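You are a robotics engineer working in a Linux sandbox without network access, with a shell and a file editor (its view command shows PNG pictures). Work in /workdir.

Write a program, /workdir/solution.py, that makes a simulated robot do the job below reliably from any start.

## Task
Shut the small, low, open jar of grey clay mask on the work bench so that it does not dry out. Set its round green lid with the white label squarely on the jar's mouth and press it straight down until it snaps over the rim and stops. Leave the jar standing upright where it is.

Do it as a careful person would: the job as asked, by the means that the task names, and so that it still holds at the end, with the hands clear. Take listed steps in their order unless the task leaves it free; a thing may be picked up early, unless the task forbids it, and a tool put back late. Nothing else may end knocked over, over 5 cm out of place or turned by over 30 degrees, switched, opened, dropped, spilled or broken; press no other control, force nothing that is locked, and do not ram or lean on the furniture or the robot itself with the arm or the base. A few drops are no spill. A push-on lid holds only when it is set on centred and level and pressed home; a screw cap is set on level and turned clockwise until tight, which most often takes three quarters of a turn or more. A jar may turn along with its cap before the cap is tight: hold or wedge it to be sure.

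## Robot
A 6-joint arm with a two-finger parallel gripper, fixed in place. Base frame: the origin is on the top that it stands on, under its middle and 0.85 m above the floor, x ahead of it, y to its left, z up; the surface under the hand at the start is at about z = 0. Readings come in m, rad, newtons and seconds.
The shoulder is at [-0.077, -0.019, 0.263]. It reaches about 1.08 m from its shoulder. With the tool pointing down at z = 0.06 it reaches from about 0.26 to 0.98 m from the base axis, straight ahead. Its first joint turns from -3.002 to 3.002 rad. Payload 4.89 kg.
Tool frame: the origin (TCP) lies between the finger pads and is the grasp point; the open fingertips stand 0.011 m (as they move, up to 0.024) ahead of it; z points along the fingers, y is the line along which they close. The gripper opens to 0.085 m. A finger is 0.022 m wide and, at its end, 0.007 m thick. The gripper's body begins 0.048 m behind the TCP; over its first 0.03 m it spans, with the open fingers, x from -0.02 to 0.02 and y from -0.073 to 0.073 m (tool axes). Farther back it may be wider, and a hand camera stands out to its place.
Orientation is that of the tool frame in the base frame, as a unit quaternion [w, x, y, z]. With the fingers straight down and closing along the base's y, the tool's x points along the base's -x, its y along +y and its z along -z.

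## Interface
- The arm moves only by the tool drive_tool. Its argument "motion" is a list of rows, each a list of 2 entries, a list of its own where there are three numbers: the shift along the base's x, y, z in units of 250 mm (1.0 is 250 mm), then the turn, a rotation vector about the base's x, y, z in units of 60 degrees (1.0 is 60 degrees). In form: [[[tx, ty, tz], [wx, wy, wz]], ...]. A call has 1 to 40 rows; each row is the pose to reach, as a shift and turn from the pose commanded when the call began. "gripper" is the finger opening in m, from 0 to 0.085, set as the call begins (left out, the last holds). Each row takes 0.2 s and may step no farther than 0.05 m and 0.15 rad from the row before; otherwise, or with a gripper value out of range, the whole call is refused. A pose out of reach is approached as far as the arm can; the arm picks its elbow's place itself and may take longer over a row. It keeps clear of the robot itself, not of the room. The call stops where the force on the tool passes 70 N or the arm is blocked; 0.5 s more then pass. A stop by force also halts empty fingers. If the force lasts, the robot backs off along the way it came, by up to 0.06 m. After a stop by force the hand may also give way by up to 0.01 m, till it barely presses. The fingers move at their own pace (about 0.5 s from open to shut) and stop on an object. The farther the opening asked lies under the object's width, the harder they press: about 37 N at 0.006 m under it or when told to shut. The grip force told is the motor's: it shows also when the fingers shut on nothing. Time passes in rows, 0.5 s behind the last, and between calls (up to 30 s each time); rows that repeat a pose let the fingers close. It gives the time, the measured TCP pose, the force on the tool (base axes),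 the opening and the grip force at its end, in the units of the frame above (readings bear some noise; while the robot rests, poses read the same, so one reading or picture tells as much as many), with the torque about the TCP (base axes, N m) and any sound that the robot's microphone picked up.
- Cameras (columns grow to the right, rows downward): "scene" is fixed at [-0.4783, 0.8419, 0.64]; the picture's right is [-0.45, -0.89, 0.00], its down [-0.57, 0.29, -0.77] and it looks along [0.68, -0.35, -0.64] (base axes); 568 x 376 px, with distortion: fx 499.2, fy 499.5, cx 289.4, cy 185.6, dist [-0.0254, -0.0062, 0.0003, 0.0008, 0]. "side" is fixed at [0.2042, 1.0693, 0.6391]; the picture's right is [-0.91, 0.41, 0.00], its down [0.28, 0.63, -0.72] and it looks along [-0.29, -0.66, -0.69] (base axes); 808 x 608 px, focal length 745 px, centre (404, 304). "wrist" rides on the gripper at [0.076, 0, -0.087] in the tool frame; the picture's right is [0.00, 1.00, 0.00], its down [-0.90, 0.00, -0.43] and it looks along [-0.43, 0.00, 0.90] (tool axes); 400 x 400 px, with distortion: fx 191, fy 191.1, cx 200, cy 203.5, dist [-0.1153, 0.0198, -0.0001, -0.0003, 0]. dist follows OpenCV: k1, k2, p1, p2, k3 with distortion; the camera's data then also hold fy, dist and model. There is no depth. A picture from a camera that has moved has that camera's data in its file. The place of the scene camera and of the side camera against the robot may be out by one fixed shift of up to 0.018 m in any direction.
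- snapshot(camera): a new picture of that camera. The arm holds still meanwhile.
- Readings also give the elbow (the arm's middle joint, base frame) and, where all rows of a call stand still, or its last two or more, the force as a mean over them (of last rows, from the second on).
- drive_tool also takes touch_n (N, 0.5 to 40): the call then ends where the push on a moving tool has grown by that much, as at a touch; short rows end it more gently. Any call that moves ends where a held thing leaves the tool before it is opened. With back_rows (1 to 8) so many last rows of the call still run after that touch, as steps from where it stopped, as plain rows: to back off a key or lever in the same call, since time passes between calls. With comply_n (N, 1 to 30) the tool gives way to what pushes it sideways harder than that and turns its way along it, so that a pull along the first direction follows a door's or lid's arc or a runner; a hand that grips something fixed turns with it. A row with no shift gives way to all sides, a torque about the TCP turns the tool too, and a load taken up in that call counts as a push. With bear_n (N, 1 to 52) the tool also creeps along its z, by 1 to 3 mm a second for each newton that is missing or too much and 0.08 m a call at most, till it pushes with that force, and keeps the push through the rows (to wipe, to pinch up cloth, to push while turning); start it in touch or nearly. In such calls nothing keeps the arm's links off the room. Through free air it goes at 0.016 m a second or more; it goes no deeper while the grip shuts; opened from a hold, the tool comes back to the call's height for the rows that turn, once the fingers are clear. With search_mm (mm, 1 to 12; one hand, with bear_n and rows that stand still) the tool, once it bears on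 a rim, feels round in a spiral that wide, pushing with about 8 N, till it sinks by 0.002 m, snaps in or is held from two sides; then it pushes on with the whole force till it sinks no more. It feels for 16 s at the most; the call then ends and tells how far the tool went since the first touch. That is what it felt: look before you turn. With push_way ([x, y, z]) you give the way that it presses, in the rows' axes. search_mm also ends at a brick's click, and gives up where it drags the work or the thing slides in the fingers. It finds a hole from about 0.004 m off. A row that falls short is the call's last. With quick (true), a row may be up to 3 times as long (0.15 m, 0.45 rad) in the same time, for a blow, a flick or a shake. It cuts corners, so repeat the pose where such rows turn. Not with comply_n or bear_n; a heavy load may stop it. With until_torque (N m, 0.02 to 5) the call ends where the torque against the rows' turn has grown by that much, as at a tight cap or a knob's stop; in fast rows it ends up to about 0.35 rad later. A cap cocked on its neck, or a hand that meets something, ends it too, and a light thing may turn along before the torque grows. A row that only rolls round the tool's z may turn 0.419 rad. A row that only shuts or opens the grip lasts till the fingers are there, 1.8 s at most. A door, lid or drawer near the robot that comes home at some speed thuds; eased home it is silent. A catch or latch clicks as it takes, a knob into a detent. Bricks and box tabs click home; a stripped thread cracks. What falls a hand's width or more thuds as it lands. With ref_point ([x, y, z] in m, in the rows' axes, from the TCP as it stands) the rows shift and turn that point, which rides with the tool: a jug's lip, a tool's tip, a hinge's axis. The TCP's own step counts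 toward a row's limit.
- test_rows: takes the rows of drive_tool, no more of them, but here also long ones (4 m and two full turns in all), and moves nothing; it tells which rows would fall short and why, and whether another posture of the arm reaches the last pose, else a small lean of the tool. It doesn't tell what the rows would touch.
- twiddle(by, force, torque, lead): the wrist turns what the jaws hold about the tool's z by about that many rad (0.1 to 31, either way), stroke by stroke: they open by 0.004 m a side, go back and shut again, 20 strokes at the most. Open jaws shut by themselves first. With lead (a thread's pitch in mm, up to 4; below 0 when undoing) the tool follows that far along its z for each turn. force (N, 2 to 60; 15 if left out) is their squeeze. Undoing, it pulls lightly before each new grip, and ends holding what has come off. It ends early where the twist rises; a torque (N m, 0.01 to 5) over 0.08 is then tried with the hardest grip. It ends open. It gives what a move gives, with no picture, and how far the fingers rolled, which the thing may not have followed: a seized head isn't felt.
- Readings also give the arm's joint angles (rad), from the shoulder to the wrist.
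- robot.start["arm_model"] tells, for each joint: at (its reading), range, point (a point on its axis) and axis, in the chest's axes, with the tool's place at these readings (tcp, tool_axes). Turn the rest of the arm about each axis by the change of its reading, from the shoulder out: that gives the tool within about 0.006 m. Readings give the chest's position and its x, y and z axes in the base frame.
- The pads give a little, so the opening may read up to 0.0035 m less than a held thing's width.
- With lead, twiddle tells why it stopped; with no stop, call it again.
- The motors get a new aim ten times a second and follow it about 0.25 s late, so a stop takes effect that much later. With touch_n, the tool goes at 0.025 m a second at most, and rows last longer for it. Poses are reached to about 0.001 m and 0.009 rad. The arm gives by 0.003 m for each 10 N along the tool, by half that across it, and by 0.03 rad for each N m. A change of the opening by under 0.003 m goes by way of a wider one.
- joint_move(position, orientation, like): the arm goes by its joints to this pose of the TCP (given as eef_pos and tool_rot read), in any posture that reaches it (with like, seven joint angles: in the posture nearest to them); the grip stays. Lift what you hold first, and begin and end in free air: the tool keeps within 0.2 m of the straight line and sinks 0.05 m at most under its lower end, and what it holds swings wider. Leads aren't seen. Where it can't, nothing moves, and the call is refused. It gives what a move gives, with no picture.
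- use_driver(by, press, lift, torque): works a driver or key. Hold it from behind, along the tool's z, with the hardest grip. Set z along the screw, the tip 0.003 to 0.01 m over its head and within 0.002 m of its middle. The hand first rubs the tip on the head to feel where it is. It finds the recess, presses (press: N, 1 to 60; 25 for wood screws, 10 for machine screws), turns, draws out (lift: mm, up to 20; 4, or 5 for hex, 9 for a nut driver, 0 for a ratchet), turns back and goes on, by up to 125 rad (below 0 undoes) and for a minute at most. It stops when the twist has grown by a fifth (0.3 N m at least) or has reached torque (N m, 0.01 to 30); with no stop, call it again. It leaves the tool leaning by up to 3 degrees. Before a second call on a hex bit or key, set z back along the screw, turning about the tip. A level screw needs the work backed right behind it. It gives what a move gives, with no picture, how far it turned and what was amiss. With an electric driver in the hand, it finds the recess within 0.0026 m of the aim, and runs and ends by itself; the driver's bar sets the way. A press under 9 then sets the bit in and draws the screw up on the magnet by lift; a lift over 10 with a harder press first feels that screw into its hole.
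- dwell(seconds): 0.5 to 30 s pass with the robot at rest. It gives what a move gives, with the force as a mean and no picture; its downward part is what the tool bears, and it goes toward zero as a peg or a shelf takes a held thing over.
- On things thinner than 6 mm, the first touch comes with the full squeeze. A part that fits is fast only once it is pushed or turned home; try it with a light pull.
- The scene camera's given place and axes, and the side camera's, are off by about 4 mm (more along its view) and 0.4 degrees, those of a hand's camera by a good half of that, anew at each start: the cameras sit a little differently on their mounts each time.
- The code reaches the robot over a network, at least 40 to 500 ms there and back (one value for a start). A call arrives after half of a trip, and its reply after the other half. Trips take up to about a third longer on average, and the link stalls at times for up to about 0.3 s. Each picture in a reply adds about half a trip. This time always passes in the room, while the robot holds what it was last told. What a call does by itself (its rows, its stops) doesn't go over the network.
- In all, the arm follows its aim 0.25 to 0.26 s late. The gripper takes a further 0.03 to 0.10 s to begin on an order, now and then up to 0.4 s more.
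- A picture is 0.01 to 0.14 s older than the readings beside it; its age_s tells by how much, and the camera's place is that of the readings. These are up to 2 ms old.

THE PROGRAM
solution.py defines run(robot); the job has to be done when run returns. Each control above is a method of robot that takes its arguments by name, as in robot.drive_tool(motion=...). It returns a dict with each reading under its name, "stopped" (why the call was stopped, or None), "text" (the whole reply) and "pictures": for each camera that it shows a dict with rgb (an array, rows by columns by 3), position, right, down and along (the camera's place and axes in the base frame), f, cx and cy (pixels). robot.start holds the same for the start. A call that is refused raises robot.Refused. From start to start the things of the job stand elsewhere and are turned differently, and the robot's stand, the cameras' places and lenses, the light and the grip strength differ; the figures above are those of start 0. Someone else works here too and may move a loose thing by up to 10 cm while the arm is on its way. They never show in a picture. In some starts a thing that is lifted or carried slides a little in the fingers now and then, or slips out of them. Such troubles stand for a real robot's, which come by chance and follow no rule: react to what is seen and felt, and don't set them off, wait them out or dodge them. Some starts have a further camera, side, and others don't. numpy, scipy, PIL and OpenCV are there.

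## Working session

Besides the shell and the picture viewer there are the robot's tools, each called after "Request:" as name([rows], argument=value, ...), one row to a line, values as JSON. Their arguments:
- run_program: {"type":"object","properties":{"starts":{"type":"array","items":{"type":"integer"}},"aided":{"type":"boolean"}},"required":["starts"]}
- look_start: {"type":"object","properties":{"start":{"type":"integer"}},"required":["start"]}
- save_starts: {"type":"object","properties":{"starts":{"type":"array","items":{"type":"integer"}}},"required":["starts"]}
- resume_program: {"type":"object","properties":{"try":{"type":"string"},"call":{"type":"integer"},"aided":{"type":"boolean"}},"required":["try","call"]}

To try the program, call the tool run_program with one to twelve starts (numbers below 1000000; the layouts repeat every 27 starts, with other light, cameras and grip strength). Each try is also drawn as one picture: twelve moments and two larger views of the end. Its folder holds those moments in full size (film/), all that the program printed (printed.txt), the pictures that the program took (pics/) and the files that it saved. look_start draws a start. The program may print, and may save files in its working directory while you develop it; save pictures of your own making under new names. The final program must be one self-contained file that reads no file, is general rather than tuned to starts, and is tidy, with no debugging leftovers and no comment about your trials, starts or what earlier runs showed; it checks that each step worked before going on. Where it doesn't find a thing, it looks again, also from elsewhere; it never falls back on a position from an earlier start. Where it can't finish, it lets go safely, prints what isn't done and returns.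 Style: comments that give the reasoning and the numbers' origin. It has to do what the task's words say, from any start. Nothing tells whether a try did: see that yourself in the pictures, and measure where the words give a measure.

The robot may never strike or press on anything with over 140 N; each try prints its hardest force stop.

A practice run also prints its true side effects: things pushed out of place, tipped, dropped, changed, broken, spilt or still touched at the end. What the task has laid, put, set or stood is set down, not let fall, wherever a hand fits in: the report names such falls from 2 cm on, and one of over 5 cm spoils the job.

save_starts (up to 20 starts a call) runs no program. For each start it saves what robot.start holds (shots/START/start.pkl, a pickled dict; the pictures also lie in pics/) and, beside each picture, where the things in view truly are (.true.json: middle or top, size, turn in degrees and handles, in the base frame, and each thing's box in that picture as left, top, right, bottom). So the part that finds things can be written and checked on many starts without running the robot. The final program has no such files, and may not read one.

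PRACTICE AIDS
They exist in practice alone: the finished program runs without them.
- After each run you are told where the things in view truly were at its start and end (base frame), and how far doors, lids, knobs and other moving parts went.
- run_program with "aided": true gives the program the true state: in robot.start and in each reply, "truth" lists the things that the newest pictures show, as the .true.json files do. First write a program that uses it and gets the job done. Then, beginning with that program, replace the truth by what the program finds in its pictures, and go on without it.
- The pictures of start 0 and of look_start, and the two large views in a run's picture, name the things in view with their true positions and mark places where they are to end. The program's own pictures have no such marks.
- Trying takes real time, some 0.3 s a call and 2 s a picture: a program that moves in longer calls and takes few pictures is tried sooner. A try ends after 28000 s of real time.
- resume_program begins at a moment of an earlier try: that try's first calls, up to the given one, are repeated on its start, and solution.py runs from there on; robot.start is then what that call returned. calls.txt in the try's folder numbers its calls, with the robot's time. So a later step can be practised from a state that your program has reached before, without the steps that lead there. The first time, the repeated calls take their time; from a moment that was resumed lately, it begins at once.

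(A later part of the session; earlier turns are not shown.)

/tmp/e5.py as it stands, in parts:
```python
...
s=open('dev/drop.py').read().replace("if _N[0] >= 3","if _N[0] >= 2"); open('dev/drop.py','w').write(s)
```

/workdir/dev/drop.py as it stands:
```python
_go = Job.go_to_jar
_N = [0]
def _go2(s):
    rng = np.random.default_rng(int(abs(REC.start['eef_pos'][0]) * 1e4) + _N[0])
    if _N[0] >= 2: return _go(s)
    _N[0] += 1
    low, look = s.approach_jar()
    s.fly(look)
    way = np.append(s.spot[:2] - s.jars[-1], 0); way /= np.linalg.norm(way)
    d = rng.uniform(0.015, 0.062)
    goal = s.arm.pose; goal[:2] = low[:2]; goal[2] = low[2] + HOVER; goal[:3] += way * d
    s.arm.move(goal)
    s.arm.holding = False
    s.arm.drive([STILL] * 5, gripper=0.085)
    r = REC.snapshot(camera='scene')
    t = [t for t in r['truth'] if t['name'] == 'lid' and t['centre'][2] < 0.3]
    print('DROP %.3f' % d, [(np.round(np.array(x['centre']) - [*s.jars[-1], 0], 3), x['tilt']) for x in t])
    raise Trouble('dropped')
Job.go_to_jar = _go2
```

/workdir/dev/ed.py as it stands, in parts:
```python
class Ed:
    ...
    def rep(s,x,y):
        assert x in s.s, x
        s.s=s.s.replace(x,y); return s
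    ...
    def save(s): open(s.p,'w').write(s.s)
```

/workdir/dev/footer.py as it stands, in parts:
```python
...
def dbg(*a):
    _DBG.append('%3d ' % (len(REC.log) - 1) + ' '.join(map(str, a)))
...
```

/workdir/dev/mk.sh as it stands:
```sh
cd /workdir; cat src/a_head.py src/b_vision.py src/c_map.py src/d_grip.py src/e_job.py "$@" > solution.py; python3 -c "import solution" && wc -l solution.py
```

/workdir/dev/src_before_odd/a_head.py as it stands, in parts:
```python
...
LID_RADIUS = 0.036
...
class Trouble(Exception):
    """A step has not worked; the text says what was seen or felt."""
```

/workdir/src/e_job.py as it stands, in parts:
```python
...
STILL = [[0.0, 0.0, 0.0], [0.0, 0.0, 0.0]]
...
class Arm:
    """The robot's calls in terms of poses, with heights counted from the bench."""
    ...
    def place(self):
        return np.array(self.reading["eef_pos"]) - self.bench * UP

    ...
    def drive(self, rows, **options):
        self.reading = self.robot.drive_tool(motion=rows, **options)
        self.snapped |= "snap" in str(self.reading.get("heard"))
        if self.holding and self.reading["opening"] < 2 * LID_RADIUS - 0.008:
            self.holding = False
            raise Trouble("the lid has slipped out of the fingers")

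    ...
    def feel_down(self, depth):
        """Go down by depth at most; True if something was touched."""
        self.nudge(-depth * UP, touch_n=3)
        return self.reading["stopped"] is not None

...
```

```bash
cd /workdir && sed -n 1,300p src/e_job.py
```

```text
# ---------------------------------------------------------------- the arm

OPEN = 0.085
STILL = [[0.0, 0.0, 0.0], [0.0, 0.0, 0.0]]


def row(shift, turn=np.zeros(3)):
    return [(np.asarray(shift) / 0.25).tolist(), (turn / np.radians(60)).tolist()]


class Arm:
    """The robot's calls in terms of poses, with heights counted from the bench."""

    def __init__(self, robot):
        self.robot = robot
        self.reading = robot.start
        self.bench = 0.0        # the bench's z in the base frame, as felt
        self.eye_error = np.zeros(3)    # of the hand camera's place, in its own axes
        self.holding = False
        self.snapped = False

    @property
    def place(self):
        return np.array(self.reading["eef_pos"]) - self.bench * UP

    @property
    def axes(self):
        return Rotation.from_quat(np.roll(self.reading["tool_rot"], -1)).as_matrix()

    @property
    def pose(self):
        joints = self.reading["joint angles"]
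        return pose_of(self.place, self.axes, joints[0] + np.pi - joints[-1])

    def view(self, camera="wrist"):
        view = View(self.robot.snapshot(camera=camera)["pictures"][camera], camera == "wrist")
        self.last_view = view
        return view.moved(self.eye_error) if view.on_hand else view

    def views(self):
        return [self.view(camera) for camera in self.robot.start["pictures"]]

    def drive(self, rows, **options):
        self.reading = self.robot.drive_tool(motion=rows, **options)
        self.snapped |= "snap" in str(self.reading.get("heard"))
        if self.holding and self.reading["opening"] < 2 * LID_RADIUS - 0.008:
            self.holding = False
            raise Trouble("the lid has slipped out of the fingers")

    def reaches(self, place):
        """Whether the hand gets there as it is turned now."""
        return "would fall short" not in self.robot.test_rows(motion=[row(place - self.place)])

    def grip(self, opening):
        self.holding = False
        self.drive([STILL] * 4, gripper=opening)

    def follow(self, poses, **options):
        turns = Rotation.from_matrix(tool_axes(poses) @ self.axes.T).as_rotvec()
        self.drive([row(pose[:3] - self.place, turn) for pose, turn in zip(poses, turns)], **options)
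        if self.reading["stopped"]:
            raise Trouble(f"the arm was stopped: {self.reading['stopped']}")

    def move(self, goal, step=0.045, tries=2):
        """Go straight to a pose. Starting and stopping softly keeps the arm on the line."""
        start = self.pose
        turn = np.linalg.norm((goal - start)[3:])
        count = int(np.pi / 2 * max(np.linalg.norm((goal - start) * SWING) / step, turn / 0.11)) + 2
        if count > 40 or turn > 2.5:
            self.move((start + goal) / 2, step)
            self.move(goal, step)
            return
        shares = (1 - np.cos(np.linspace(0, np.pi, count + 1)[1:, None])) / 2
        self.follow(start + (goal - start) * shares)
        # Rows count from the commanded pose, which lies up to 0.013 too deep after a push.
        miss = np.linalg.norm((self.pose - goal) * SWING)
        if miss > 0.006 and tries > 1:
            self.move(goal, step, tries - 1)
        elif miss > 0.015:
            raise Trouble("the arm fell short of a pose")

    def nudge(self, shift, **options):
        """A slow shift. The hand's turn is left alone, since each change of it
        takes up the joints' play anew."""
        count = int(np.linalg.norm(shift) / 0.005) + 1
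        self.drive([row(shift * (k + 1) / count) for k in range(count)], **options)

    def feel_down(self, depth):
        """Go down by depth at most; True if something was touched."""
        self.nudge(-depth * UP, touch_n=3)
        return self.reading["stopped"] is not None

    def push_down(self, force):
        self.drive([STILL] * 10, bear_n=force, push_way=[0, 0, -1])

    def lever(self, point):
        """The level way from a point to where the upward force on the tool acts."""
        force = np.array(self.reading["contact_force"])
        torque = self.reading["wrist_torque"] - np.cross(point - self.place, force)
        return np.cross(UP, torque)[:2] / max(force[2], 1.0)


def pose_of(place, axes, yaw_near):
    """The pose with these tool axes, its yaw within half a turn of yaw_near."""
    lean = np.cross(-UP, axes[:, 2])
    lean /= np.sinc(np.arccos(np.clip(-axes[2, 2], -1, 1)) / np.pi)
    x, y, _ = Rotation.from_rotvec(-lean).apply(axes[:, 0])
    return np.r_[place, lean[:2], yaw_near + wrapped(np.arctan2(y, x) - yaw_near)]


# ---------------------------------------------------------------- the job

OVER_ALL = 0.35     # a TCP height that clears bottles and pouches, which are under 0.3


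def survey_pose(heading, out, left, height, tilt):
    """A pose by a line from the arm's axis, with the camera on the arm's left."""
    way = np.array([np.cos(heading), np.sin(heading)])
    place = BASE[:2] + out * way + left * np.array([-way[1], way[0]])
    return tilted([*place, height], heading + np.pi / 2, tilt)


def lies_ready(middle, normal):
    """Whether a lid with this lower middle lies about level, on the bench or on the jar."""
    return normal[2] > 0.95 and (abs(middle[2]) < 0.005 or abs(middle[2] - JAR_HEIGHT) < 0.01)


class Job:

    def __init__(self, robot):
        self.arm = Arm(robot)
        self.lids = []      # where the middle of the lid's lower edge was seen lying
        self.jars = []      # where the jar's axis was seen
        self.points = self.eye = self.room = None
        self.tilt = 0.0     # of the hand when the lid in it is level
        self.spot = None    # where the lid was first taken from the bench
        self.held = None    # the lid's lower middle and its normal, in tool axes
        self.aim = np.zeros(2)  # from the jar's axis as seen to its axis as felt

    # -- finding things

    def sight(self, views):
        """Note where these views show the lid and the jar."""
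        lid = find(lid_scores, LID_HEIGHT, views)
        jar = find(jar_scores, CLAY_HEIGHT, views)
        if lid is not None:
            self.lids.append(np.append(lid, 0.0))
        if jar is not None:
            self.jars.append(jar)

    def first_look(self):
        """Find the lid, and leave the hand high over the things on the bench."""
        arm = self.arm
        self.sight([View(picture, camera == "wrist")
                    for camera, picture in arm.robot.start["pictures"].items()])
        # What hangs over the bench is not known yet, so draw in a little while rising,
        # unless that leans the elbow back into the robot's body.
        heading, out = bearing(arm.place), np.linalg.norm((arm.place - BASE)[:2])
        for change in np.arange(-0.04 * (out > 0.38), 0.1, 0.02):
            high = survey_pose(heading, out + change, 0.0, OVER_ALL, 0.0)[:3]
            if arm.reaches(high):
                break
        arm.move(np.r_[high, arm.pose[3:]])
        for turn in (0.5, 1.0, 1.5, None):
            if not self.lids:
                self.sight(arm.views())
            if self.lids:
                return
            if turn:
                arm.move(survey_pose(heading + turn, 0.55, 0.0, OVER_ALL, 0.0))
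        raise Trouble("the lid is nowhere to be seen")

    def survey(self):
        """Map the bench from two rows of pictures along the left edge of the work: one
        looking down, one looking right, where the arm's wrist hangs. The rows zigzag,
        since stereo is blind to edges that run along the camera's way."""
        arm = self.arm
        heading = max(bearing(place) for place in self.lids[:1] + self.jars[:1])
        outs = np.linspace(0.44, 0.75, 7)
        tracks = ([survey_pose(heading, out, 0.04 * (-1) ** (k // 2), 0.38 + 0.06 * (k % 2), -0.2)
                   for k, out in enumerate(outs[::-1])],
                  [survey_pose(heading, out, -0.08, 0.52 + 0.07 * (k % 2), -0.95)
                   for k, out in enumerate(outs)])
        if self.room is not None:
            self.fly(tracks[0][0])
        elif np.linalg.norm((arm.place - BASE)[:2]) < 0.42:
            # From so close in, a straight way would lean the elbow back into the body.
            arm.move(survey_pose((heading + bearing(arm.place)) / 2, 0.47, 0.0, OVER_ALL, 0.0))
        rows = [], []
        for track, views in zip(tracks, rows):
            for pose in track:
                arm.move(pose)
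                views.append(arm.view())
        error = mount_error(rows[0] + rows[1], arm.place, arm.axes)
        arm.eye_error += error
        dbg("  mount", (error * 1000).round(1))
        rows = [[view.moved(error) for view in views] for views in rows]
        arm.move(survey_pose(heading, 0.65, 0.0, OVER_ALL, 0.0))
        self.points = np.concatenate([stereo(views) for views in rows])
        self.eye = np.mean([view.position for view in rows[1]], 0)
        views = rows[0] + rows[1] + arm.views()
        self.sight(views)
        if not self.jars:
            raise Trouble("the jar is nowhere to be seen")
        self.redraw_map()
        return views

    def redraw_map(self):
        self.room = Room(self.points, self.eye, self.lids, self.jars)

    def fly(self, goal):
        """Go to a pose round all that the map shows; slowly where it is narrow."""
        for corner in plan_way(self.room, self.arm.pose, goal):
            gap = legs_cost(self.room, self.arm.pose[None], corner[None])[1][0]
            dbg("  leg", corner.round(2), gap.round(3))
            self.arm.move(corner, np.clip(gap, 0.015, 0.045))

    def see_lid(self):
        """The lid's lower middle and normal, where it lies label up on the bench or the jar."""
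        view = self.arm.view()
        for height in (0.0, JAR_HEIGHT):
            place = find(lid_scores, height + LID_HEIGHT, [view], view.position[:2], 0.35)
            label = place is not None and fit_label(view, np.append(place, height + LABEL_HEIGHT))
            if label and lies_ready(label[0] - LABEL_HEIGHT * label[1], label[1]):
                return label[0] - LABEL_HEIGHT * label[1], label[1]
        raise Trouble("the lid does not lie where it was last seen")

    def note_lid(self, middle):
        on_jar = middle[2] > JAR_HEIGHT / 2
        self.lids.append(middle * [1, 1, on_jar])
        if on_jar and np.linalg.norm(middle[:2] - self.jars[-1]) > JAR_RADIUS:
            self.jars.append(middle[:2])
            self.redraw_map()

    def spots_lid(self):
        """Whether the hand camera shows the lid lying ready; if so it is noted."""
        with contextlib.suppress(Trouble):
            self.note_lid(self.see_lid()[0])
            return True
        return False

    def look_again(self):
        """After a mishap: find lid and jar afresh, if need be in a new survey."""
        around, views = self.arm.place[:2], self.arm.views()
        self.sight(views)
        self.redraw_map()
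        if not (self.spots_lid() or self.search(views, around) or self.search(self.survey(), around)):
            raise Trouble("the lid is nowhere to be seen")

    def search(self, views, around):
        """Look closely at what is green in the views; True once the lid lies ready."""
        ruled_out = []
        for scores_of, height, reach in [(lid_scores, LID_HEIGHT, 1.0)] + [(green_scores, 0.02, 0.3)] * 3:
            guess = find(scores_of, height, views, around, reach, ruled_out)
            if guess is not None:
                if self.inspect(guess):
                    return True
                ruled_out.append(guess)
        return False

    def inspect(self, guess):
        """Look at a place from three sides; if the lid lies there, make it lie ready."""
        arm, views = self.arm, []
        for tilt in np.radians([0, 30, -20]):
            # Aiming 0.035 up keeps the fingers over a lid that stands on its edge.
            look = lid_approach(self.room, np.append(guess, 0.035), tilt, arm.pose[5])[2]
            if look is not None:
                self.fly(look)
                if self.spots_lid():
                    return True
                views.append(arm.view())
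        lid = fit_disc(views, np.append(guess, 0.025))
        if lid is None:
            return False
        self.turn_label_up(*lid)
        if not self.spots_lid():
            raise Trouble("the lid does not lie label up yet")
        return True

    def see_held_lid(self, view):
        """Measure anew how the lid sits in the fingers, as it may slide."""
        middle, normal = self.lid_in_hand, self.arm.axes @ self.held[1]
        label = fit_label(view, middle + LABEL_HEIGHT * normal, normal)
        if label is None:
            raise Trouble("the lid's label is not to be seen between the fingers")
        self.keep_hold(label[0] - LABEL_HEIGHT * label[1], label[1])
        # Between flat pads it can turn only about the line along which they close.
        tilt = np.arctan2(self.held[1][0], -self.held[1][2])
        if abs(tilt - self.tilt) > np.radians(3):
            self.tilt = tilt

    def keep_hold(self, middle, normal):
        self.held = self.arm.axes.T @ (middle - self.arm.place), self.arm.axes.T @ normal
        dbg("  held", (self.held[0] * 1000).round(1), np.degrees(normal[:2]).round(1))

    @property
    def lid_in_hand(self):
        return self.arm.place + self.arm.axes @ self.held[0]

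    # -- the steps
```

```bash
cd /workdir && sed -n 300,560p src/e_job.py; cat dev/ed.py dev/summ.sh dev/trace.py
```

```text
    # -- the steps

    def approach_jar(self):
        _, low, look = jar_approach(self.room, self.jars[-1], self.tilt, self.arm.pose[5])
        if low is None:
            raise Trouble("the map shows no room for this grip at the jar")
        return low, look

    def go_to_lid(self):
        """Bring the open hand just over the lid, following it if it is moved."""
        arm = self.arm
        for _ in range(5):
            lid = self.lids[-1]
            self.tilt = best_tilt(self.room, lid, self.jars[-1], arm.pose[5])
            _, low, look = lid_approach(self.room, lid, self.tilt, self.approach_jar()[0][5])
            dbg("  tilt", np.degrees(self.tilt).round(), low.round(3))
            self.fly(look)
            for up in (LIFT, 0.02, None):
                self.note_lid(self.see_lid()[0])
                if np.linalg.norm(self.lids[-1] - lid) > 0.015:
                    break
                if up is None:
                    return
                arm.move(shifted(grip_pose(self.lids[-1], low[5], self.tilt), up), 0.03)
            print("The lid lies elsewhere now.", self.lids[-1])
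            if up != LIFT:
                arm.move(shifted(arm.pose, LIFT - 0.02), 0.03)
        raise Trouble("the lid does not stay put")

    def close_on(self, point):
        """From just over it, grip the lid with the fingertips down at the point's height."""
        arm = self.arm
        grip = grip_pose(point, arm.pose[5], self.tilt)
        arm.nudge((grip[:3] - arm.place) * [1, 1, 0])
        if point[2] == 0:
            # Feel for the bench, then leave room for the tips' advance as they close.
            depth = tip_depth(TIPS_OPEN, self.tilt)
            touched = arm.feel_down(arm.place[2] - depth + 0.006)
            if not touched or abs(arm.place[2] - depth) > 0.005:
                raise Trouble("the fingertips did not meet the bench beside the lid")
            arm.bench += arm.place[2] - depth
        arm.nudge((grip[2] - arm.place[2]) * UP)
        arm.grip(0.0)
        # The pads give by up to 0.0035.
        if not -0.005 < arm.reading["opening"] - 2 * LID_RADIUS < 0.002:
            raise Trouble("the fingers did not close on the lid's edge")

    def pick_up(self):
        arm = self.arm
        on_bench = self.lids[-1][2] == 0
        self.close_on(self.lids[-1])
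        middle, normal = self.see_lid()
        dbg("  bench %.4f lid z %.4f" % (arm.bench, middle[2]), arm.reading["opening"])
        if on_bench:
            # Here the lid's height is known, which shows what is left of the camera's error.
            arm.eye_error -= arm.last_view.axes @ UP * middle[2]
            middle[2] = 0
            if self.spot is None:
                self.spot = middle
        self.keep_hold(middle, normal)
        arm.holding = True
        arm.move(shifted(arm.pose, LIFT if on_bench else HOVER), 0.02)

    def turn_label_up(self, middle, normal):
        """Take up a lid that lies any way, and lay it flat where it lay at first."""
        arm = self.arm
        self.lids.append(middle * [1, 1, 0])
        self.redraw_map()
        point, yaw, self.tilt, lean = odd_grip(self.room, middle, normal, arm.pose[5])
        dbg("  odd", point.round(3), round(yaw, 2), np.degrees([self.tilt, lean]).round())
        self.fly(shifted(grip_pose(point, yaw, self.tilt), ODD_LIFT))
        arm.move(shifted(grip_pose(point, yaw, self.tilt), 0.02), 0.02)
        self.close_on(point)
        self.keep_hold(np.append(middle[:2], max(middle[2], LID_HEIGHT / 2)), normal)
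        arm.holding = True
        arm.move(shifted(arm.pose, ODD_LIFT), 0.02)

        self.room.lid_overhang = 0.02
        way = laying_way(self.room, self.lids[-1] if self.spot is None else self.spot,
                         self.held[0] * [1, 0, 1], lean, yaw)
        self.fly(shifted(way[0], LIFT))
        arm.move(shifted(way[0], 0.012), 0.02)
        # Asked for 0.002 under its width, the pads hold the lid but let it turn.
        arm.drive([STILL] * 3, gripper=2 * LID_RADIUS - 0.002)
        if not arm.feel_down(0.025):
            raise Trouble("the lid's edge did not meet the bench")
        arm.follow(way - way[0] + arm.pose, bear_n=10, push_way=[0, 0, -1])
        arm.grip(OPEN)
        arm.move(shifted(arm.pose, ODD_LIFT), 0.02)

    def go_to_jar(self):
        """Carry the lid to where the rim can be measured, following the jar if it is moved."""
        arm = self.arm
        for _ in range(5):
            self.fly(self.approach_jar()[1])
            view = arm.view()
            self.see_held_lid(view)
            rim = fit_rim(view, self.jars[-1])
            if rim is not None:
                self.jars.append(rim)
                return
            jar = find(jar_scores, CLAY_HEIGHT, arm.views(), self.jars[-1], 0.2)
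            if jar is None:
                break
            print("The jar stands elsewhere now.", jar)
            self.jars.append(jar)
            self.redraw_map()
        raise Trouble("the jar is not where it was last seen")

    def centre_lid(self, height):
        """Bring the lid's lower middle on to the jar's axis, to within 0.0004."""
        for _ in range(4):
            shift = np.append(self.jars[-1] + self.aim, height) - self.lid_in_hand
            if np.linalg.norm(shift * [1, 1, 0.3]) < 0.0004:
                break
            self.arm.nudge(shift)

    def level_over_jar(self, height):
        """Hold the lid level over the jar, with its lower edge at that height."""
        pose = tilted(np.zeros(3), self.arm.pose[5], self.tilt)
        pose[:3] = np.append(self.jars[-1], height) - tool_axes(pose) @ self.held[0]
        if self.room.clearance(pose, mind_jar=False)[0] < TIGHT / 2:
            raise Trouble("the lid has turned in the fingers and there is no room to level it")
        self.arm.move(pose, 0.02)

    def push_on(self):
        """Lower the lid by touch and push it; True if it has gone over the rim."""
        arm = self.arm
        over_rim = (SHUT_HEIGHT + JAR_HEIGHT) / 2
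        touched = arm.feel_down(self.lid_in_hand[2] - SHUT_HEIGHT + 0.004)
        dbg("  touch", touched, ((self.lid_in_hand - [*self.jars[-1], 0]) * 1000).round(1))
        if not touched:
            return False
        if self.lid_in_hand[2] > over_rim:
            # Its edge stands on the rim, on the side to which it must go. A hard push
            # would cock it and drag the jar; a light one seats it or shows that side.
            arm.push_down(10)
            lever = arm.lever(self.lid_in_hand)
            dbg("  lever", (lever * 1000).round(1), ((self.lid_in_hand - [*self.jars[-1], 0]) * 1000).round(1), arm.reading["contact_force"])
            if self.lid_in_hand[2] > over_rim and np.linalg.norm(lever) > 0.012:
                # The lid finds its seat from about 0.001 off.
                self.aim += 0.0012 * lever / np.linalg.norm(lever)
                return arm.snapped
        arm.push_down(18)
        dbg("  push", ((self.lid_in_hand - [*self.jars[-1], 0]) * 1000).round(1), arm.snapped)
        if not arm.snapped:
            self.see_held_lid(arm.view())
        return arm.snapped or self.lid_in_hand[2] < over_rim

    def set_on(self):
        """Put the lid on the jar, let go and lift the hand off."""
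        arm = self.arm
        for _ in range(6):
            self.go_to_jar()
            self.level_over_jar(SHUT_HEIGHT + HOVER)
            for _ in range(3):
                tilt = self.tilt
                self.level_over_jar(JAR_HEIGHT + 0.010)
                self.see_held_lid(arm.view())
                if self.tilt == tilt:
                    break
            self.centre_lid(JAR_HEIGHT + 0.003)
            if self.push_on():
                arm.grip(OPEN)
            arm.move(shifted(arm.pose, HOVER), 0.02)
            if not arm.holding:
                return
        raise Trouble("the lid does not go over the rim")

    def press_home(self):
        """Press on the middle of a lid that lies in its seat; True if it is home then."""
        arm = self.arm
        middle, _ = self.see_lid()
        self.note_lid(middle)
        # On the rim its lower edge would be at the jar's full height.
        if abs(middle[2] - SHUT_HEIGHT) > 0.004:
            return False
        arm.grip(0.0)
        depth = tip_depth(TIPS_SHUT, self.tilt)
        corner = arm.axes @ [-HALF_FINGER * np.sign(self.tilt), 0, TIPS_SHUT]
        arm.nudge((middle - arm.place - corner) * [1, 1, 0])
        home = False
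        if arm.feel_down(arm.place[2] - depth - LABEL_TOP + 0.004):
            for force in (28, 45):
                arm.push_down(force)
                dbg("  top", (arm.place[2] - depth).round(4), arm.reading["contact_force"], arm.snapped)
                proud = arm.place[2] - depth - LABEL_TOP
                home = proud < 0.0003
                # A cocked lid stands 0.003 proud, and more force would only jam it.
                if home and arm.snapped or proud > 0.002:
                    break
        arm.move(shifted(arm.pose, 0.02), 0.02)
        arm.grip(OPEN)
        middle, normal = self.see_lid()
        self.note_lid(middle)
        dbg("  lid", ((middle - [*self.jars[-1], 0]) * 1000).round(1), np.degrees(normal[:2]).round(1))
        return home and abs(middle[2] - SHUT_HEIGHT) < 0.004

    def draw_back(self):
        """Take the hand up along its own axis, as far as there is room."""
        pose = self.arm.pose
        way = [shifted(pose, up, up * np.tan(self.tilt)) for up in np.arange(0.0, 0.15, 0.01)]
        gaps = self.room.clearance(way, mind_jar=False)
        self.arm.move(way[np.cumprod(gaps >= min(gaps[0], 0.025)).sum() - 1], 0.02)

    def let_go(self):
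        """Lay a held lid down where it was taken, and lift the open hand off."""
        arm = self.arm
        if arm.holding and self.spot is not None and not arm.snapped:
            low = lid_approach(self.room, self.spot, self.tilt, arm.pose[5])[1]
            if low is not None:
                with self.reporting():
                    self.fly(shifted(low, LIFT))
        with self.reporting():
            # A call's 40 rows reach down by 0.195.
            while arm.holding and self.lid_in_hand[2] > 0 and not arm.feel_down(0.1):
                pass
        with self.reporting():
            arm.grip(OPEN)
            arm.move(shifted(arm.pose, max(0.0, 0.095 - arm.place[2])), 0.02)

    def attempt(self):
        if self.room is None:
            self.first_look()
            self.survey()
        else:
            self.look_again()
        self.go_to_lid()
        on_jar = self.lids[-1][2] > 0
        if not (on_jar and self.press_home()):
            if on_jar and self.arm.snapped:
                # A lid that has snapped would take the jar along if it were lifted.
                raise Trouble("the lid has snapped on, but it does not feel home")
            self.pick_up()
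            self.set_on()
            if not self.press_home():
                raise Trouble("the lid is not home")

    @contextlib.contextmanager
    def reporting(self):
        """Print what goes wrong within, and carry on behind it."""
        try:
            yield
        except (Trouble, self.arm.robot.Refused) as trouble:
            print(f"Trouble: {trouble}.")


def run(robot):
    job = Job(robot)
    for _ in range(8):
        with job.reporting():
            job.attempt()
            break
        job.let_go()
    else:
        print("Not done: the lid is not pressed home on the jar.")
        return
    with job.reporting():
        job.draw_back()
    print("The jar is shut.")
class Ed:
    def __init__(s,name): s.p=f'/workdir/src/{name}.py'; s.s=open(s.p).read()
    def rep(s,x,y):
        assert x in s.s, x
        s.s=s.s.replace(x,y); return s
    def between(s,x,y,new):
        a=s.s.index(x); b=s.s.index(y,a) if y else len(s.s)
        s.s=s.s[:a]+new+s.s[b:]; return s
    def save(s): open(s.p,'w').write(s.s)
for d in "$@"; do echo "== $d: $(grep -E 'disc|odd|DROP|tilt|touch|lever|push|top|#|Trouble|elsewhere|Not done|Error' $d/dbg.txt | sed -E 's/ +/ /g; s/tilt ([-0-9.]+) .*/tilt \1/; s/(top [0-9.]+) \[.*\]/\1/; s/stopped in row [0-9]+: //; s/; the commanded.*//' | cut -c1-90 | tr '\n' '|')"; done
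import sys,pickle,numpy as np
from scipy.spatial.transform import Rotation
np.set_printoptions(precision=1,suppress=True,linewidth=170)
L=pickle.load(open(sys.argv[1]+'/log.pkl','rb')); a,b=int(sys.argv[2]),int(sys.argv[3])
for i,r in enumerate(L):
    if 'eef_pos' in r: last=r
    if not a<=i<=b: continue
    T={t['name']:t for t in r.get('truth',[])}
    s=f"{i} {r.get('call','')[:4]} {'/'.join(r.get('stack',[''])[-3:])[-34:]:34s}"
    if 'eef_pos' in r: s+=f" t={r['time']:.0f} {np.array(r['eef_pos'])*1000} F{np.array(r['contact_force'])} o={r['opening']*1000:.1f} {r['finger_force']}"
    if 'lid' in T and r.get('call')=='snapshot':
        R=Rotation.from_quat(np.roll(last['tool_rot'],-1))
        s+=f" lid {np.array(T['lid']['centre'])*1000} intool {R.inv().apply(np.array(T['lid']['centre'])-last['eef_pos'])*1000} tilt {T['lid']['tilt']}"
        if 'clay mask jar' in T: s+=f" jar {np.array(T['clay mask jar']['centre'])*1000}"
    print(s, r.get('heard',''))
```

```bash
cd /workdir && grep -H DROP runs/016_*/dbg.txt runs/017_*/dbg.txt | cut -c1-220; sh dev/summ.sh runs/017_*; cat runs/017_start1003/dbg.txt | cut -c1-200
```

```text
runs/016_start1003/dbg.txt: 50 DROP 0.028 [(array([0.014, 0.102, 0.005]), 180)]
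runs/016_start1004/dbg.txt: 52 DROP 0.019 [(array([-0.011,  0.05 ,  0.03 ]), 49)]
runs/016_start1007/dbg.txt: 52 DROP 0.044 [(array([-0.012,  0.039,  0.033]), 57)]
runs/016_start1012/dbg.txt: 51 DROP 0.032 [(array([-0.022,  0.082,  0.005]), 180)]
runs/016_start16/dbg.txt: 52 DROP 0.031 [(array([-0.013,  0.096,  0.005]), 180)]
runs/016_start22/dbg.txt: 52 DROP 0.035 [(array([-0.   ,  0.107,  0.005]), 180)]
runs/017_start1003/dbg.txt: 71 DROP 0.052 [(array([0.002, 0.043, 0.034]), 63)]
runs/017_start1004/dbg.txt: 52 DROP 0.019 [(array([-0.012,  0.043,  0.032]), 53)]
runs/017_start1004/dbg.txt: 99 DROP 0.041 [(array([-0.009,  0.042,  0.032]), 55)]
runs/017_start1007/dbg.txt: 54 DROP 0.044 [(array([-0.009,  0.036,  0.034]), 65)]
runs/017_start1007/dbg.txt:103 DROP 0.046 [(array([-0.02 ,  0.044,  0.032]), 56)]
== runs/017_start1003:  34 tilt 0.0| 47 # 47 None the held thing left the tool| 47 Trouble: the lid has slipped out of the fingers.| 53 tilt 0.0| 71 DROP 0.052 [(array([0.002, 0.043, 0.034]), 63)]| 71 Trouble: dropped.| 86 disc 3 [-0.0021 0.5913 0.0333] [-0.12 -0.89 -0.45] [0.52 1.1 1.98]| 86 odd [-0.002 0.591 0.021] 4.52 [60. 3.]| 94 # 94 None the held thing left the tool| 94 Trouble: the lid has slipped out of the fingers.|100 tilt 0.0|122 # 122 snap the force on the tool changed by as much as was asked|122 touch True [-0.2 -0.1 43.7]|123 push [-0.1 1.6 41.9] True|131 top 0.0517 True|
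== runs/017_start1004:  34 tilt 0.0| 52 DROP 0.019 [(array([-0.012, 0.043, 0.032]), 53)]| 52 Trouble: dropped.| 67 disc 3 [0.0366 0.5414 0.0315] [-0.22 0.76 0.6 ] [0.24 0.38 0.54]| 67 odd [0.037 0.541 0.02 ] 5.06 [60. -7.]| 82 tilt 0.0| 99 DROP 0.041 [(array([-0.009, 0.042, 0.032]), 55)]| 99 Trouble: dropped.|123 disc 3 [0.0412 0.5408 0.032 ] [-0.21 0.79 0.58] [0.49 1.1 1.97]|123 odd [0.041 0.541 0.02 ] 4.9 [60. -5.]|138 tilt 0.0|159 touch True [ 0.3 0.4 48.8]|160 lever [ 2.5 -7.6] [ 0.6 0.2 44.4] [1.6, -0.8, 8.7]|161 # 161 snap None|161 push [ 0.7 0.6 43.3] True|169 top 0.052 True|
== runs/017_start1007:  36 tilt 0.0| 54 DROP 0.044 [(array([-0.009, 0.036, 0.034]), 65)]| 54 Trouble: dropped.| 69 disc 3 [0.116 0.5022 0.032 ] [-0.36 0.85 0.4 ] [0.53 0.94 1.35]| 69 odd [0.116 0.502 0.02 ] 1.9 [ 0. -66.]| 79 Trouble: the lid's edge did not meet the bench.| 87 tilt 0.0|103 DROP 0.046 [(array([-0.02 , 0.044, 0.032]), 56)]|103 Trouble: dropped.|119 disc 3 [0.1243 0.5077 0.0304] [-0.08 0.84 0.54] [0.49 0.92 1.55]|119 odd [0.124 0.508 0.018] 1.74 [ 0. -57.]|129 Trouble: the lid's edge did not meet the bench.|137 tilt 0.0|158 touch True [ 0.2 0.3 47.9]|159 lever [ -1.9 -12.8] [ 0.3 1.4 46.9] [0.2, -0.2, 10.2]|170 # 170 snap the force on the tool changed by as much as was asked|170 touch True [-0.2 -1.3 43.8]|171 push [ 0.5 -0.8 43.5] True|179 top 0.0516 True|
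 30   mount [-0.5 -1.   0. ]
 34   tilt 0.0 [0.018 0.869 0.016 0.    0.    3.411]
 34   leg [0.02 0.87 0.12 0.   0.   3.41] 0.074
 45   bench -0.0001 lid z 0.0009 0.0713
 45   held [-0.7  0.3 17.1] [0.  0.1]
 46   leg [0.05 0.57 0.09 0.   0.   3.34] 0.021
 47    # 47 None stopped in row 11: the held thing left the tool; the commanded pose is now the measured one
 47 Trouble: the lid has slipped out of the fingers.
 53   tilt 0.0 [1.000e-03 8.640e-01 1.600e-02 0.000e+00 0.000e+00 3.281e+00]
 53   leg [0.   0.86 0.12 0.   0.   3.28] 0.07
 64   bench 0.0003 lid z 0.0004 0.0721
 64   held [ 0.9  0.1 15.8] [-0.1  0.5]
 65   leg [0.04 0.7  0.08 0.   0.01 3.3 ] 0.048
 66   leg [0.07 0.57 0.11 0.01 0.02 3.37] 0.034
 67   leg [0.06 0.56 0.09 0.   0.   3.33] 0.025
 71 DROP 0.052 [(array([0.002, 0.043, 0.034]), 63)]
 71 Trouble: dropped.
 77   leg [0.01 0.57 0.15 0.   0.   3.31] 0.023
 80   leg [0.06 0.54 0.15 0.22 0.47 2.71] 0.076
 83   leg [-0.03  0.58  0.15 -0.15 -0.32  2.71] 0.073
 86   disc 3 [-0.0021  0.5913  0.0333] [-0.12 -0.89 -0.45] [0.52 1.1  1.98]
 86   odd [-0.002  0.591  0.021] 4.52 [60.  3.]
 86   leg [-0.    0.6   0.13 -1.03  0.2   4.52] 0.046
 91   held [-0.1  0.7 10.7] [ 6.7 50.7]
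 92   leg [0.02 0.87 0.08 0.   0.   4.46] 0.027
 94    # 94 None stopped in row 6: the held thing left the tool; the commanded pose is now the measured one
 94 Trouble: the lid has slipped out of the fingers.
100   tilt 0.0 [0.019 0.87  0.016 0.    0.    4.459]
100   leg [0.02 0.87 0.12 0.   0.   4.46] 0.058
111   bench 0.0004 lid z -0.0007 0.0717
111   held [-0.   0.2 16. ] [-0.1 -0.2]
112   leg [0.01 0.61 0.09 0.   0.   4.53] 0.023
114   held [-0.1 -0.1 16.2] [-0.2 -0.2]
114   rim r 32.0 n 119
117   held [-0.   0.2 16.2] [ 0.1 -0.7]
122    # 122 snap stopped in row 3: the force on the tool changed by as much as was asked; the commanded pose now lies on the row's line, as far along as the tool got
122   touch True [-0.2 -0.1 43.7]
123   push [-0.1  1.6 41.9] True
131   top 0.0517 [-0.3, -6.8, 26.9] True
135   lid [ 0.3  1.2 44. ] [-0.   0.1]
136 The jar is shut.
```

```bash
cd /workdir && python3 dev/trace.py runs/017_start1003 86 100 | cut -c1-230; python3 dev/trace.py runs/017_start1007 69 87 | cut -c1-230; python3 dev/trace.py runs/017_start1004 67 82 | cut -c1-230
```

```text
86 snap search/inspect/view                lid [ -1. 592.  34.] intool [ 24.   18.4 119.4] tilt 63 jar [ -9. 555.  25.] 
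87 driv move/follow/drive                  t=119 [ -0.8 599.7 129.5] F[1.2 0.8 0.6] o=84.9 0.0 
88 driv move/follow/drive                  t=121 [ -0.2 599.9  59.5] F[-1.   0.3  1.1] o=84.9 0.0 
89 driv close_on/nudge/drive               t=121 [ -0.3 599.8  59.6] F[-0.3  0.  -0.9] o=84.9 0.1 
90 driv close_on/nudge/drive               t=123 [  0.5 600.3  39. ] F[0.2 0.3 0.1] o=84.9 0.1 
91 driv close_on/grip/drive                t=124 [  0.4 600.3  39. ] F[-0.7  0.3 -0.4] o=71.8 20.8 
92 driv move/follow/drive                  t=127 [ -0.5 600.6 129.6] F[-0.1 -0.1 -0.2] o=71.8 21.2 
93 driv move/follow/drive                  t=133 [ 21.1 870.5  81.8] F[ 0.3  0.4 -0.3] o=71.8 21.0 
94 driv move/follow/drive                  t=135 [ 19.8 870.7  33.5] F[-0.8 -0.5  2.5] o=0.4 11.6 
95 driv let_go/grip/drive                  t=137 [ 19.8 870.6  33.2] F[0.3 0.1 1. ] o=84.6 0.1 
96 driv move/follow/drive                  t=139 [ 20.3 871.1  95.5] F[ 0.7  0.4 -0.8] o=84.6 0.2 
97 snap look_again/views/view              lid [ 20. 871.   5.] intool [ 0.3  0.1 90.5] tilt 0 jar [ -9. 554.  25.] 
98 snap look_again/views/view              lid [ 20. 871.   5.] intool [ 0.3  0.1 90.5] tilt 0 jar [ -9. 554.  25.] 
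99 snap look_again/views/view              lid [ 20. 871.   5.] intool [ 0.3  0.1 90.5] tilt 0 jar [ -9. 554.  25.] 
100 snap spots_lid/see_lid/view             lid [ 20. 871.   5.] intool [ 0.3  0.1 90.5] tilt 0 jar [ -9. 554.  25.] 
69 snap search/inspect/view                lid [116. 502.  34.] intool [ 11.1  18.6 123.4] tilt 65 jar [128. 467.  25.] 
70 driv move/follow/drive                  t=109 [116.9 501.6 126.7] F[ 0.5 -0.2 -0.1] o=84.8 0.1 
71 driv move/follow/drive                  t=111 [115.4 501.8  56.4] F[ 0.2  0.  -0.4] o=84.8 0.1 
72 driv close_on/nudge/drive               t=112 [116.1 503.3  56.5] F[-0.8  0.2  1.1] o=84.8 0.1 
73 driv close_on/nudge/drive               t=114 [116.  502.5  35.2] F[ 0.8  0.2 -0.1] o=84.8 0.1 
74 driv close_on/grip/drive                t=115 [115.8 502.3  35.1] F[ 0.7  0.  -0.2] o=70.6 35.9 
75 driv move/follow/drive                  t=118 [115.8 502.5 125.7] F[0.3 0.2 0.1] o=70.6 35.8 
76 driv move/follow/drive                  t=123 [ 11.4 844.7 103. ] F[-0.3  0.1 -0.3] o=70.6 35.6 
77 driv move/follow/drive                  t=125 [ 10.  845.5  50.8] F[-0.4 -0.1  0.1] o=70.6 35.5 
78 driv inspect/turn_label_up/drive        t=126 [ 10.  845.5  50.8] F[-0.5  0.   0. ] o=70.0 0.0 
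79 driv feel_down/nudge/drive              t=128 [  9.7 845.2  25.1] F[-1.1 -1.   0. ] o=70.0 0.1 
80 driv move/follow/drive                  t=130 [ 19.4 820.7  81.5] F[-0.6  0.  -0.5] o=70.0 0.0 
81 driv feel_down/nudge/drive              t=134 [ 19.6 819.9  25.5] F[ 1.1 -0.7 -0.3] o=70.0 0.6 
82 driv let_go/grip/drive                  t=135 [ 19.6 819.8  25.4] F[0.3 0.1 0.7] o=84.6 0.0 
83 driv move/follow/drive                  t=137 [ 19.6 819.9  94. ] F[-0.5 -0.9 -0.3] o=84.6 0.1 
84 snap look_again/views/view              lid [ 20. 817.   5.] intool [-2.5 -0.4 89. ] tilt 0 jar [128. 467.  25.] 
85 snap look_again/views/view              lid [ 20. 817.   5.] intool [-2.5 -0.4 89. ] tilt 0 jar [128. 467.  25.] 
86 snap look_again/views/view              lid [ 20. 817.   5.] intool [-2.5 -0.4 89. ] tilt 0 jar [128. 467.  25.] 
87 snap spots_lid/see_lid/view             lid [ 20. 817.   5.] intool [-2.5 -0.4 89. ] tilt 0 jar [128. 467.  25.] 
67 snap search/inspect/view                lid [ 36. 542.  32.] intool [ 16.3  -5.4 123.4] tilt 53 jar [ 48. 501.  25.] 
68 driv move/follow/drive                  t=102 [ 26.9 557.5 140.9] F[-0.1  0.2  1. ] o=84.9 0.0 
69 driv move/follow/drive                  t=107 [ 34.1 549.5 126.6] F[ 0.3  0.2 -0.2] o=84.9 0.1 
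70 driv move/follow/drive                  t=109 [ 34.  549.7  58.1] F[-0.3 -0.9 -0.3] o=84.9 0.0 
71 driv close_on/nudge/drive               t=110 [ 33.5 550.7  58.2] F[0.6 0.2 0.8] o=84.9 0.1 
72 driv close_on/nudge/drive               t=112 [ 33.5 550.6  36.6] F[ 0.8  0.7 -0.1] o=84.9 0.1 
73 driv close_on/grip/drive                t=113 [ 33.5 550.7  36.8] F[-0.6  0.4  0.8] o=72.2 28.3 
74 driv move/follow/drive                  t=116 [ 33.1 550.4 126.2] F[-0.2  0.4 -0.4] o=72.2 27.5 
75 driv move/follow/drive                  t=123 [ 21.3 818.9  86. ] F[0.2 0.3 0.7] o=72.2 28.1 
76 driv move/follow/drive                  t=125 [ 20.9 820.2  32.5] F[-0.2  0.   0.1] o=72.2 27.4 
77 driv inspect/turn_label_up/drive        t=126 [ 20.8 820.1  32.5] F[ 0.2 -0.6 -0.5] o=72.2 4.6 
78 driv feel_down/nudge/drive              t=128 [ 20.9 820.4  15.9] F[ 0.5 -0.5  0.8] o=72.2 4.3 
79 driv turn_label_up/follow/drive         t=134 [ 20.9 820.9  15.7] F[ 0.2 -4.6 10.4] o=72.2 4.9 
80 driv turn_label_up/grip/drive           t=136 [ 21.  820.8  15.8] F[ 0.2 -0.1 -0.1] o=85.2 0.1 
81 driv move/follow/drive                  t=139 [ 20.7 821.1 101.6] F[-0.3  0.4 -0.1] o=85.2 0.1 
82 snap spots_lid/see_lid/view             lid [ 21. 821.   5.] intool [ 0.  -0.1 96.6] tilt 0 jar [ 48. 501.  25.] 
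```

```bash
cd /workdir && python3 - <<'E'
import sys; sys.path.insert(0,'dev')
from ed import Ed
Ed('e_job').rep('''        # Asked for 0.002 under its width, the pads hold the lid but let it turn.
        arm.drive([STILL] * 3, gripper=2 * LID_RADIUS - 0.002)
        if not arm.feel_down(0.025):
            raise Trouble("the lid's edge did not meet the bench")
''','''        if not arm.feel_down(0.025):
            raise Trouble("the lid's edge did not meet the bench")
        # Asked for 0.002 under its width, the pads hold the lid but let it turn.
        arm.drive([STILL] * 3, gripper=2 * LID_RADIUS - 0.002)
''').rep('''    normal *= np''','''    normal *= np''' ) if False else None
e=Ed('e_job').rep('''        # Asked for 0.002 under its width, the pads hold the lid but let it turn.
        arm.drive([STILL] * 3, gripper=2 * LID_RADIUS - 0.002)
        if not arm.feel_down(0.025):
            raise Trouble("the lid's edge did not meet the bench")
''','''        if not arm.feel_down(0.025):
            raise Trouble("the lid's edge did not meet the bench")
        # Asked for 0.002 under its width, the pads hold the lid but let it turn.
        arm.drive([STILL] * 3, gripper=2 * LID_RADIUS - 0.002)
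''')
e.save()
E
sed -i 's/d = rng.uniform(0.015, 0.062)/d = rng.uniform(0.028, 0.035)/; s/if _N\[0\] >= 2:/if _N[0] >= 1:/' dev/drop.py
cat >> dev/drop.py <<'E'
_drive = Arm.drive
def _drive2(s, rows, **o):
    _drive(s, rows, **o)
    names = [x.name for x in traceback.extract_stack()]
    if 'turn_label_up' in names and (s.holding or 'close_on' in names[-3:]) and 'fly' not in names:
        r = REC.snapshot(camera='scene')
        t = [t for t in r['truth'] if t['name'] == 'lid' and t['centre'][2] < 0.3]
        dbg('  odd-step', names[-3:-1], s.place.round(3), s.reading['opening'], s.reading['finger_force'], s.reading['contact_force'], [(np.round(x['centre'], 3), x['tilt']) for x in t])
Arm.drive = _drive2
E
sh dev/mk.sh dev/footer.py dev/drop.py
```

```text
1386 solution.py
```

Request:
run_program(starts=[1012,16,22,1007], aided=true)

```text
start 1012: the program ran to its end; ended at 204 s after 126 calls; force stops 0; side effects: none; picture: runs/018_start1012/film.png
truly, at the start (base frame, m): clay mask jar middle [0.115, 0.48, 0.025], turned 160.0 degrees
truly, at the end (base frame, m): clay mask jar middle [0.116, 0.48, 0.025], turned 160.0 degrees; lid middle [0.116, 0.48, 0.048], turned -143.0 degrees; open refill pouch middle [0.25, 0.57, 0.126], turned 82.0 degrees; measuring jug middle [0.29, 0.38, 0.073], turned -120.0 degrees; spray nozzle middle [0.24, 0.752, 0.27], turned to 90.0 degrees (shut 0.0, open 90.0); trigger middle [0.24, 0.766, 0.238], turned to -0.0 degrees (shut 0.0, open 19.0); spray head middle [0.24, 0.799, 0.149], turned -90.0 degrees; spray bottle middle [0.24, 0.8, 0.119], turned -90.0 degrees; plastic tumbler middle [0.47, 0.52, 0.046], turned -90.0 degrees
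truly, parts that move: spray nozzle turns from 0 (shut) to 90 (open) degrees: 90 at the start, 90 to 90 on the way, 90 at the end; trigger turns from 0 (shut) to 19 (open) degrees: -0 at the start, -0 to -0 on the way, -0 at the end; shower gel bottle flip lid turns from 0 (shut) to 150 (open) degrees: -0 at the start, -0 to -0 on the way, -0 at the end; junior shampoo bottle flip lid turns from 0 (shut) to 150 (open) degrees: -0 at the start, -0 to -0 on the way, -0 at the end
DROP 0.031 [(array([-0.026,  0.099,  0.005]), 180)]
Trouble: dropped.
The jar is shut.

start 16: the program ran to its end; ended at 194 s after 126 calls; force stops 0; side effects: none; picture: runs/018_start16/film.png
truly, at the start (base frame, m): clay mask jar middle [0.039, 0.467, 0.025], turned 24.0 degrees; spray nozzle middle [0.24, 0.702, 0.27], turned to 90.0 degrees (shut 0.0, open 90.0); trigger middle [0.24, 0.716, 0.238], turned to -0.0 degrees (shut 0.0, open 19.0); open refill pouch middle [0.25, 0.52, 0.126], turned 82.0 degrees; spray head middle [0.24, 0.749, 0.149], turned -90.0 degrees; spray bottle middle [0.24, 0.75, 0.119], turned -90.0 degrees; vial cap middle [0.361, 0.65, 0.054], turned -90.0 degrees; measuring jug middle [0.29, 0.33, 0.073], turned -120.0 degrees; oil vial middle [0.361, 0.65, 0.029], turned -90.0 degrees; lid middle [0.02, 0.77, 0.005], turned -90.0 degrees; plastic tumbler middle [0.47, 0.47, 0.046], turned -90.0 degrees; middle bench drawer middle [0.072, 0.58, -0.138], slid to 0.0 (shut 0.0, open 0.34)
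truly, at the end (base frame, m): clay mask jar middle [0.038, 0.467, 0.025], turned 24.0 degrees; lid middle [0.038, 0.467, 0.048], turned -112.0 degrees; open refill pouch middle [0.25, 0.52, 0.126], turned 82.0 degrees; spray nozzle middle [0.24, 0.702, 0.27], turned to 90.0 degrees (shut 0.0, open 90.0); trigger middle [0.24, 0.716, 0.238], turned to -0.0 degrees (shut 0.0, open 19.0); measuring jug middle [0.29, 0.33, 0.073], turned -120.0 degrees; spray head middle [0.24, 0.749, 0.149], turned -90.0 degrees; spray bottle middle [0.24, 0.75, 0.119], turned -90.0 degrees; middle bench drawer middle [0.072, 0.58, -0.138], slid to 0.0 (shut 0.0, open 0.34); vial cap middle [0.361, 0.65, 0.054], turned -90.0 degrees; oil vial middle [0.361, 0.65, 0.029], turned -90.0 degrees
truly, parts that move: spray nozzle turns from 0 (shut) to 90 (open) degrees: 90 at the start, 90 to 90 on the way, 90 at the end; trigger turns from 0 (shut) to 19 (open) degrees: -0 at the start, -0 to -0 on the way, -0 at the end; middle bench drawer slides from 0 (shut) to 340 (open) mm: 0 at the start, 0 to 0 on the way, 0 at the end; shower gel bottle flip lid turns from 0 (shut) to 150 (open) degrees: -0 at the start, -0 to -0 on the way, -0 at the end; junior shampoo bottle flip lid turns from 0 (shut) to 150 (open) degrees: -0 at the start, -0 to -0 on the way, -0 at the end; left bench drawer slides from 0 (shut) to 340 (open) mm: 0 at the start, 0 to 0 on the way, 0 at the end
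DROP 0.030 [(array([-0.014,  0.088,  0.005]), 180)]
Trouble: dropped.
The jar is shut.

start 22: the program ran to its end; ended at 212 s after 127 calls; force stops 0; side effects: none; picture: runs/018_start22/film.png
truly, at the start (base frame, m): clay mask jar middle [0.009, 0.608, 0.025], turned -30.0 degrees; open refill pouch middle [0.25, 0.57, 0.126], turned 82.0 degrees; measuring jug middle [0.29, 0.38, 0.073], turned -120.0 degrees; spray nozzle middle [0.24, 0.752, 0.27], turned to 90.0 degrees (shut 0.0, open 90.0); trigger middle [0.24, 0.766, 0.238], turned to -0.0 degrees (shut 0.0, open 19.0); spray head middle [0.24, 0.799, 0.149], turned -90.0 degrees; middle bench drawer middle [0.072, 0.63, -0.138], slid to 0.0 (shut 0.0, open 0.34); bottle brush middle [0.175, 0.05, 0.032], turned -88.0 degrees; spray bottle middle [0.24, 0.8, 0.119], turned -90.0 degrees
truly, at the end (base frame, m): clay mask jar middle [0.009, 0.609, 0.025], turned -30.0 degrees; lid middle [0.009, 0.609, 0.048], turned -91.0 degrees; spray nozzle middle [0.24, 0.752, 0.27], turned to 90.0 degrees (shut 0.0, open 90.0); trigger middle [0.24, 0.766, 0.238], turned to -0.0 degrees (shut 0.0, open 19.0); open refill pouch middle [0.25, 0.57, 0.126], turned 82.0 degrees; spray head middle [0.24, 0.799, 0.149], turned -90.0 degrees; spray bottle middle [0.24, 0.8, 0.119], turned -90.0 degrees; middle bench drawer middle [0.072, 0.63, -0.138], slid to 0.0 (shut 0.0, open 0.34); measuring jug middle [0.29, 0.38, 0.073], turned -120.0 degrees
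truly, parts that move: spray nozzle turns from 0 (shut) to 90 (open) degrees: 90 at the start, 90 to 90 on the way, 90 at the end; trigger turns from 0 (shut) to 19 (open) degrees: -0 at the start, -0 to -0 on the way, -0 at the end; middle bench drawer slides from 0 (shut) to 340 (open) mm: 0 at the start, 0 to 0 on the way, 0 at the end; shower gel bottle flip lid turns from 0 (shut) to 150 (open) degrees: -0 at the start, -0 to -0 on the way, -0 at the end; left bench drawer slides from 0 (shut) to 340 (open) mm: 0 at the start, 0 to 0 on the way, 0 at the end
DROP 0.031 [(array([-0.003,  0.115,  0.005]), 180)]
Trouble: dropped.
The jar is shut.

start 1007: the program ran to its end; ended at 256 s after 154 calls; force stops 0; side effects: none; picture: runs/018_start1007/film.png
truly, at the start (base frame, m): clay mask jar middle [0.128, 0.467, 0.025], turned 40.0 degrees; measuring jug middle [0.29, 0.38, 0.073], turned -120.0 degrees; open refill pouch middle [0.25, 0.57, 0.126], turned 82.0 degrees; plastic tumbler middle [0.47, 0.52, 0.046], turned -90.0 degrees; spray nozzle middle [0.24, 0.752, 0.27], turned to 90.0 degrees (shut 0.0, open 90.0); trigger middle [0.24, 0.767, 0.238], turned to -0.0 degrees (shut 0.0, open 19.0); bottle brush middle [0.175, 0.05, 0.032], turned -88.0 degrees; washing up bowl middle [0.4, 0.05, 0.075], turned -90.0 degrees; spray head middle [0.24, 0.8, 0.149], turned -90.0 degrees
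truly, at the end (base frame, m): clay mask jar middle [0.129, 0.466, 0.025], turned 39.0 degrees; lid middle [0.129, 0.466, 0.048], turned -152.0 degrees; open refill pouch middle [0.25, 0.57, 0.126], turned 82.0 degrees; measuring jug middle [0.29, 0.38, 0.073], turned -120.0 degrees; spray nozzle middle [0.24, 0.752, 0.27], turned to 90.0 degrees (shut 0.0, open 90.0); trigger middle [0.24, 0.767, 0.238], turned to -0.0 degrees (shut 0.0, open 19.0); spray head middle [0.24, 0.8, 0.149], turned -90.0 degrees; spray bottle middle [0.24, 0.8, 0.119], turned -90.0 degrees; plastic tumbler middle [0.47, 0.52, 0.046], turned -90.0 degrees; middle bench drawer middle [0.071, 0.63, -0.138], slid to 0.0 (shut 0.0, open 0.34)
truly, parts that move: spray nozzle turns from 0 (shut) to 90 (open) degrees: 90 at the start, 90 to 90 on the way, 90 at the end; trigger turns from 0 (shut) to 19 (open) degrees: -0 at the start, -0 to -0 on the way, -0 at the end; shower gel bottle flip lid turns from 0 (shut) to 150 (open) degrees: -0 at the start, -0 to -0 on the way, -0 at the end; junior shampoo bottle flip lid turns from 0 (shut) to 150 (open) degrees: -0 at the start, -0 to -0 on the way, -0 at the end; middle bench drawer slides from 0 (shut) to 340 (open) mm: 0 at the start, 0 to 0 on the way, 0 at the end; left bench drawer slides from 0 (shut) to 340 (open) mm: 0 at the start, 0 to 0 on the way, 0 at the end; right bench drawer slides from 0 (shut) to 340 (open) mm: 0 at the start, 0 to 0 on the way, 0 at the end
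DROP 0.032 [(array([-0.047,  0.113,  0.005]), 180)]
Trouble: dropped.
The jar is shut.
```

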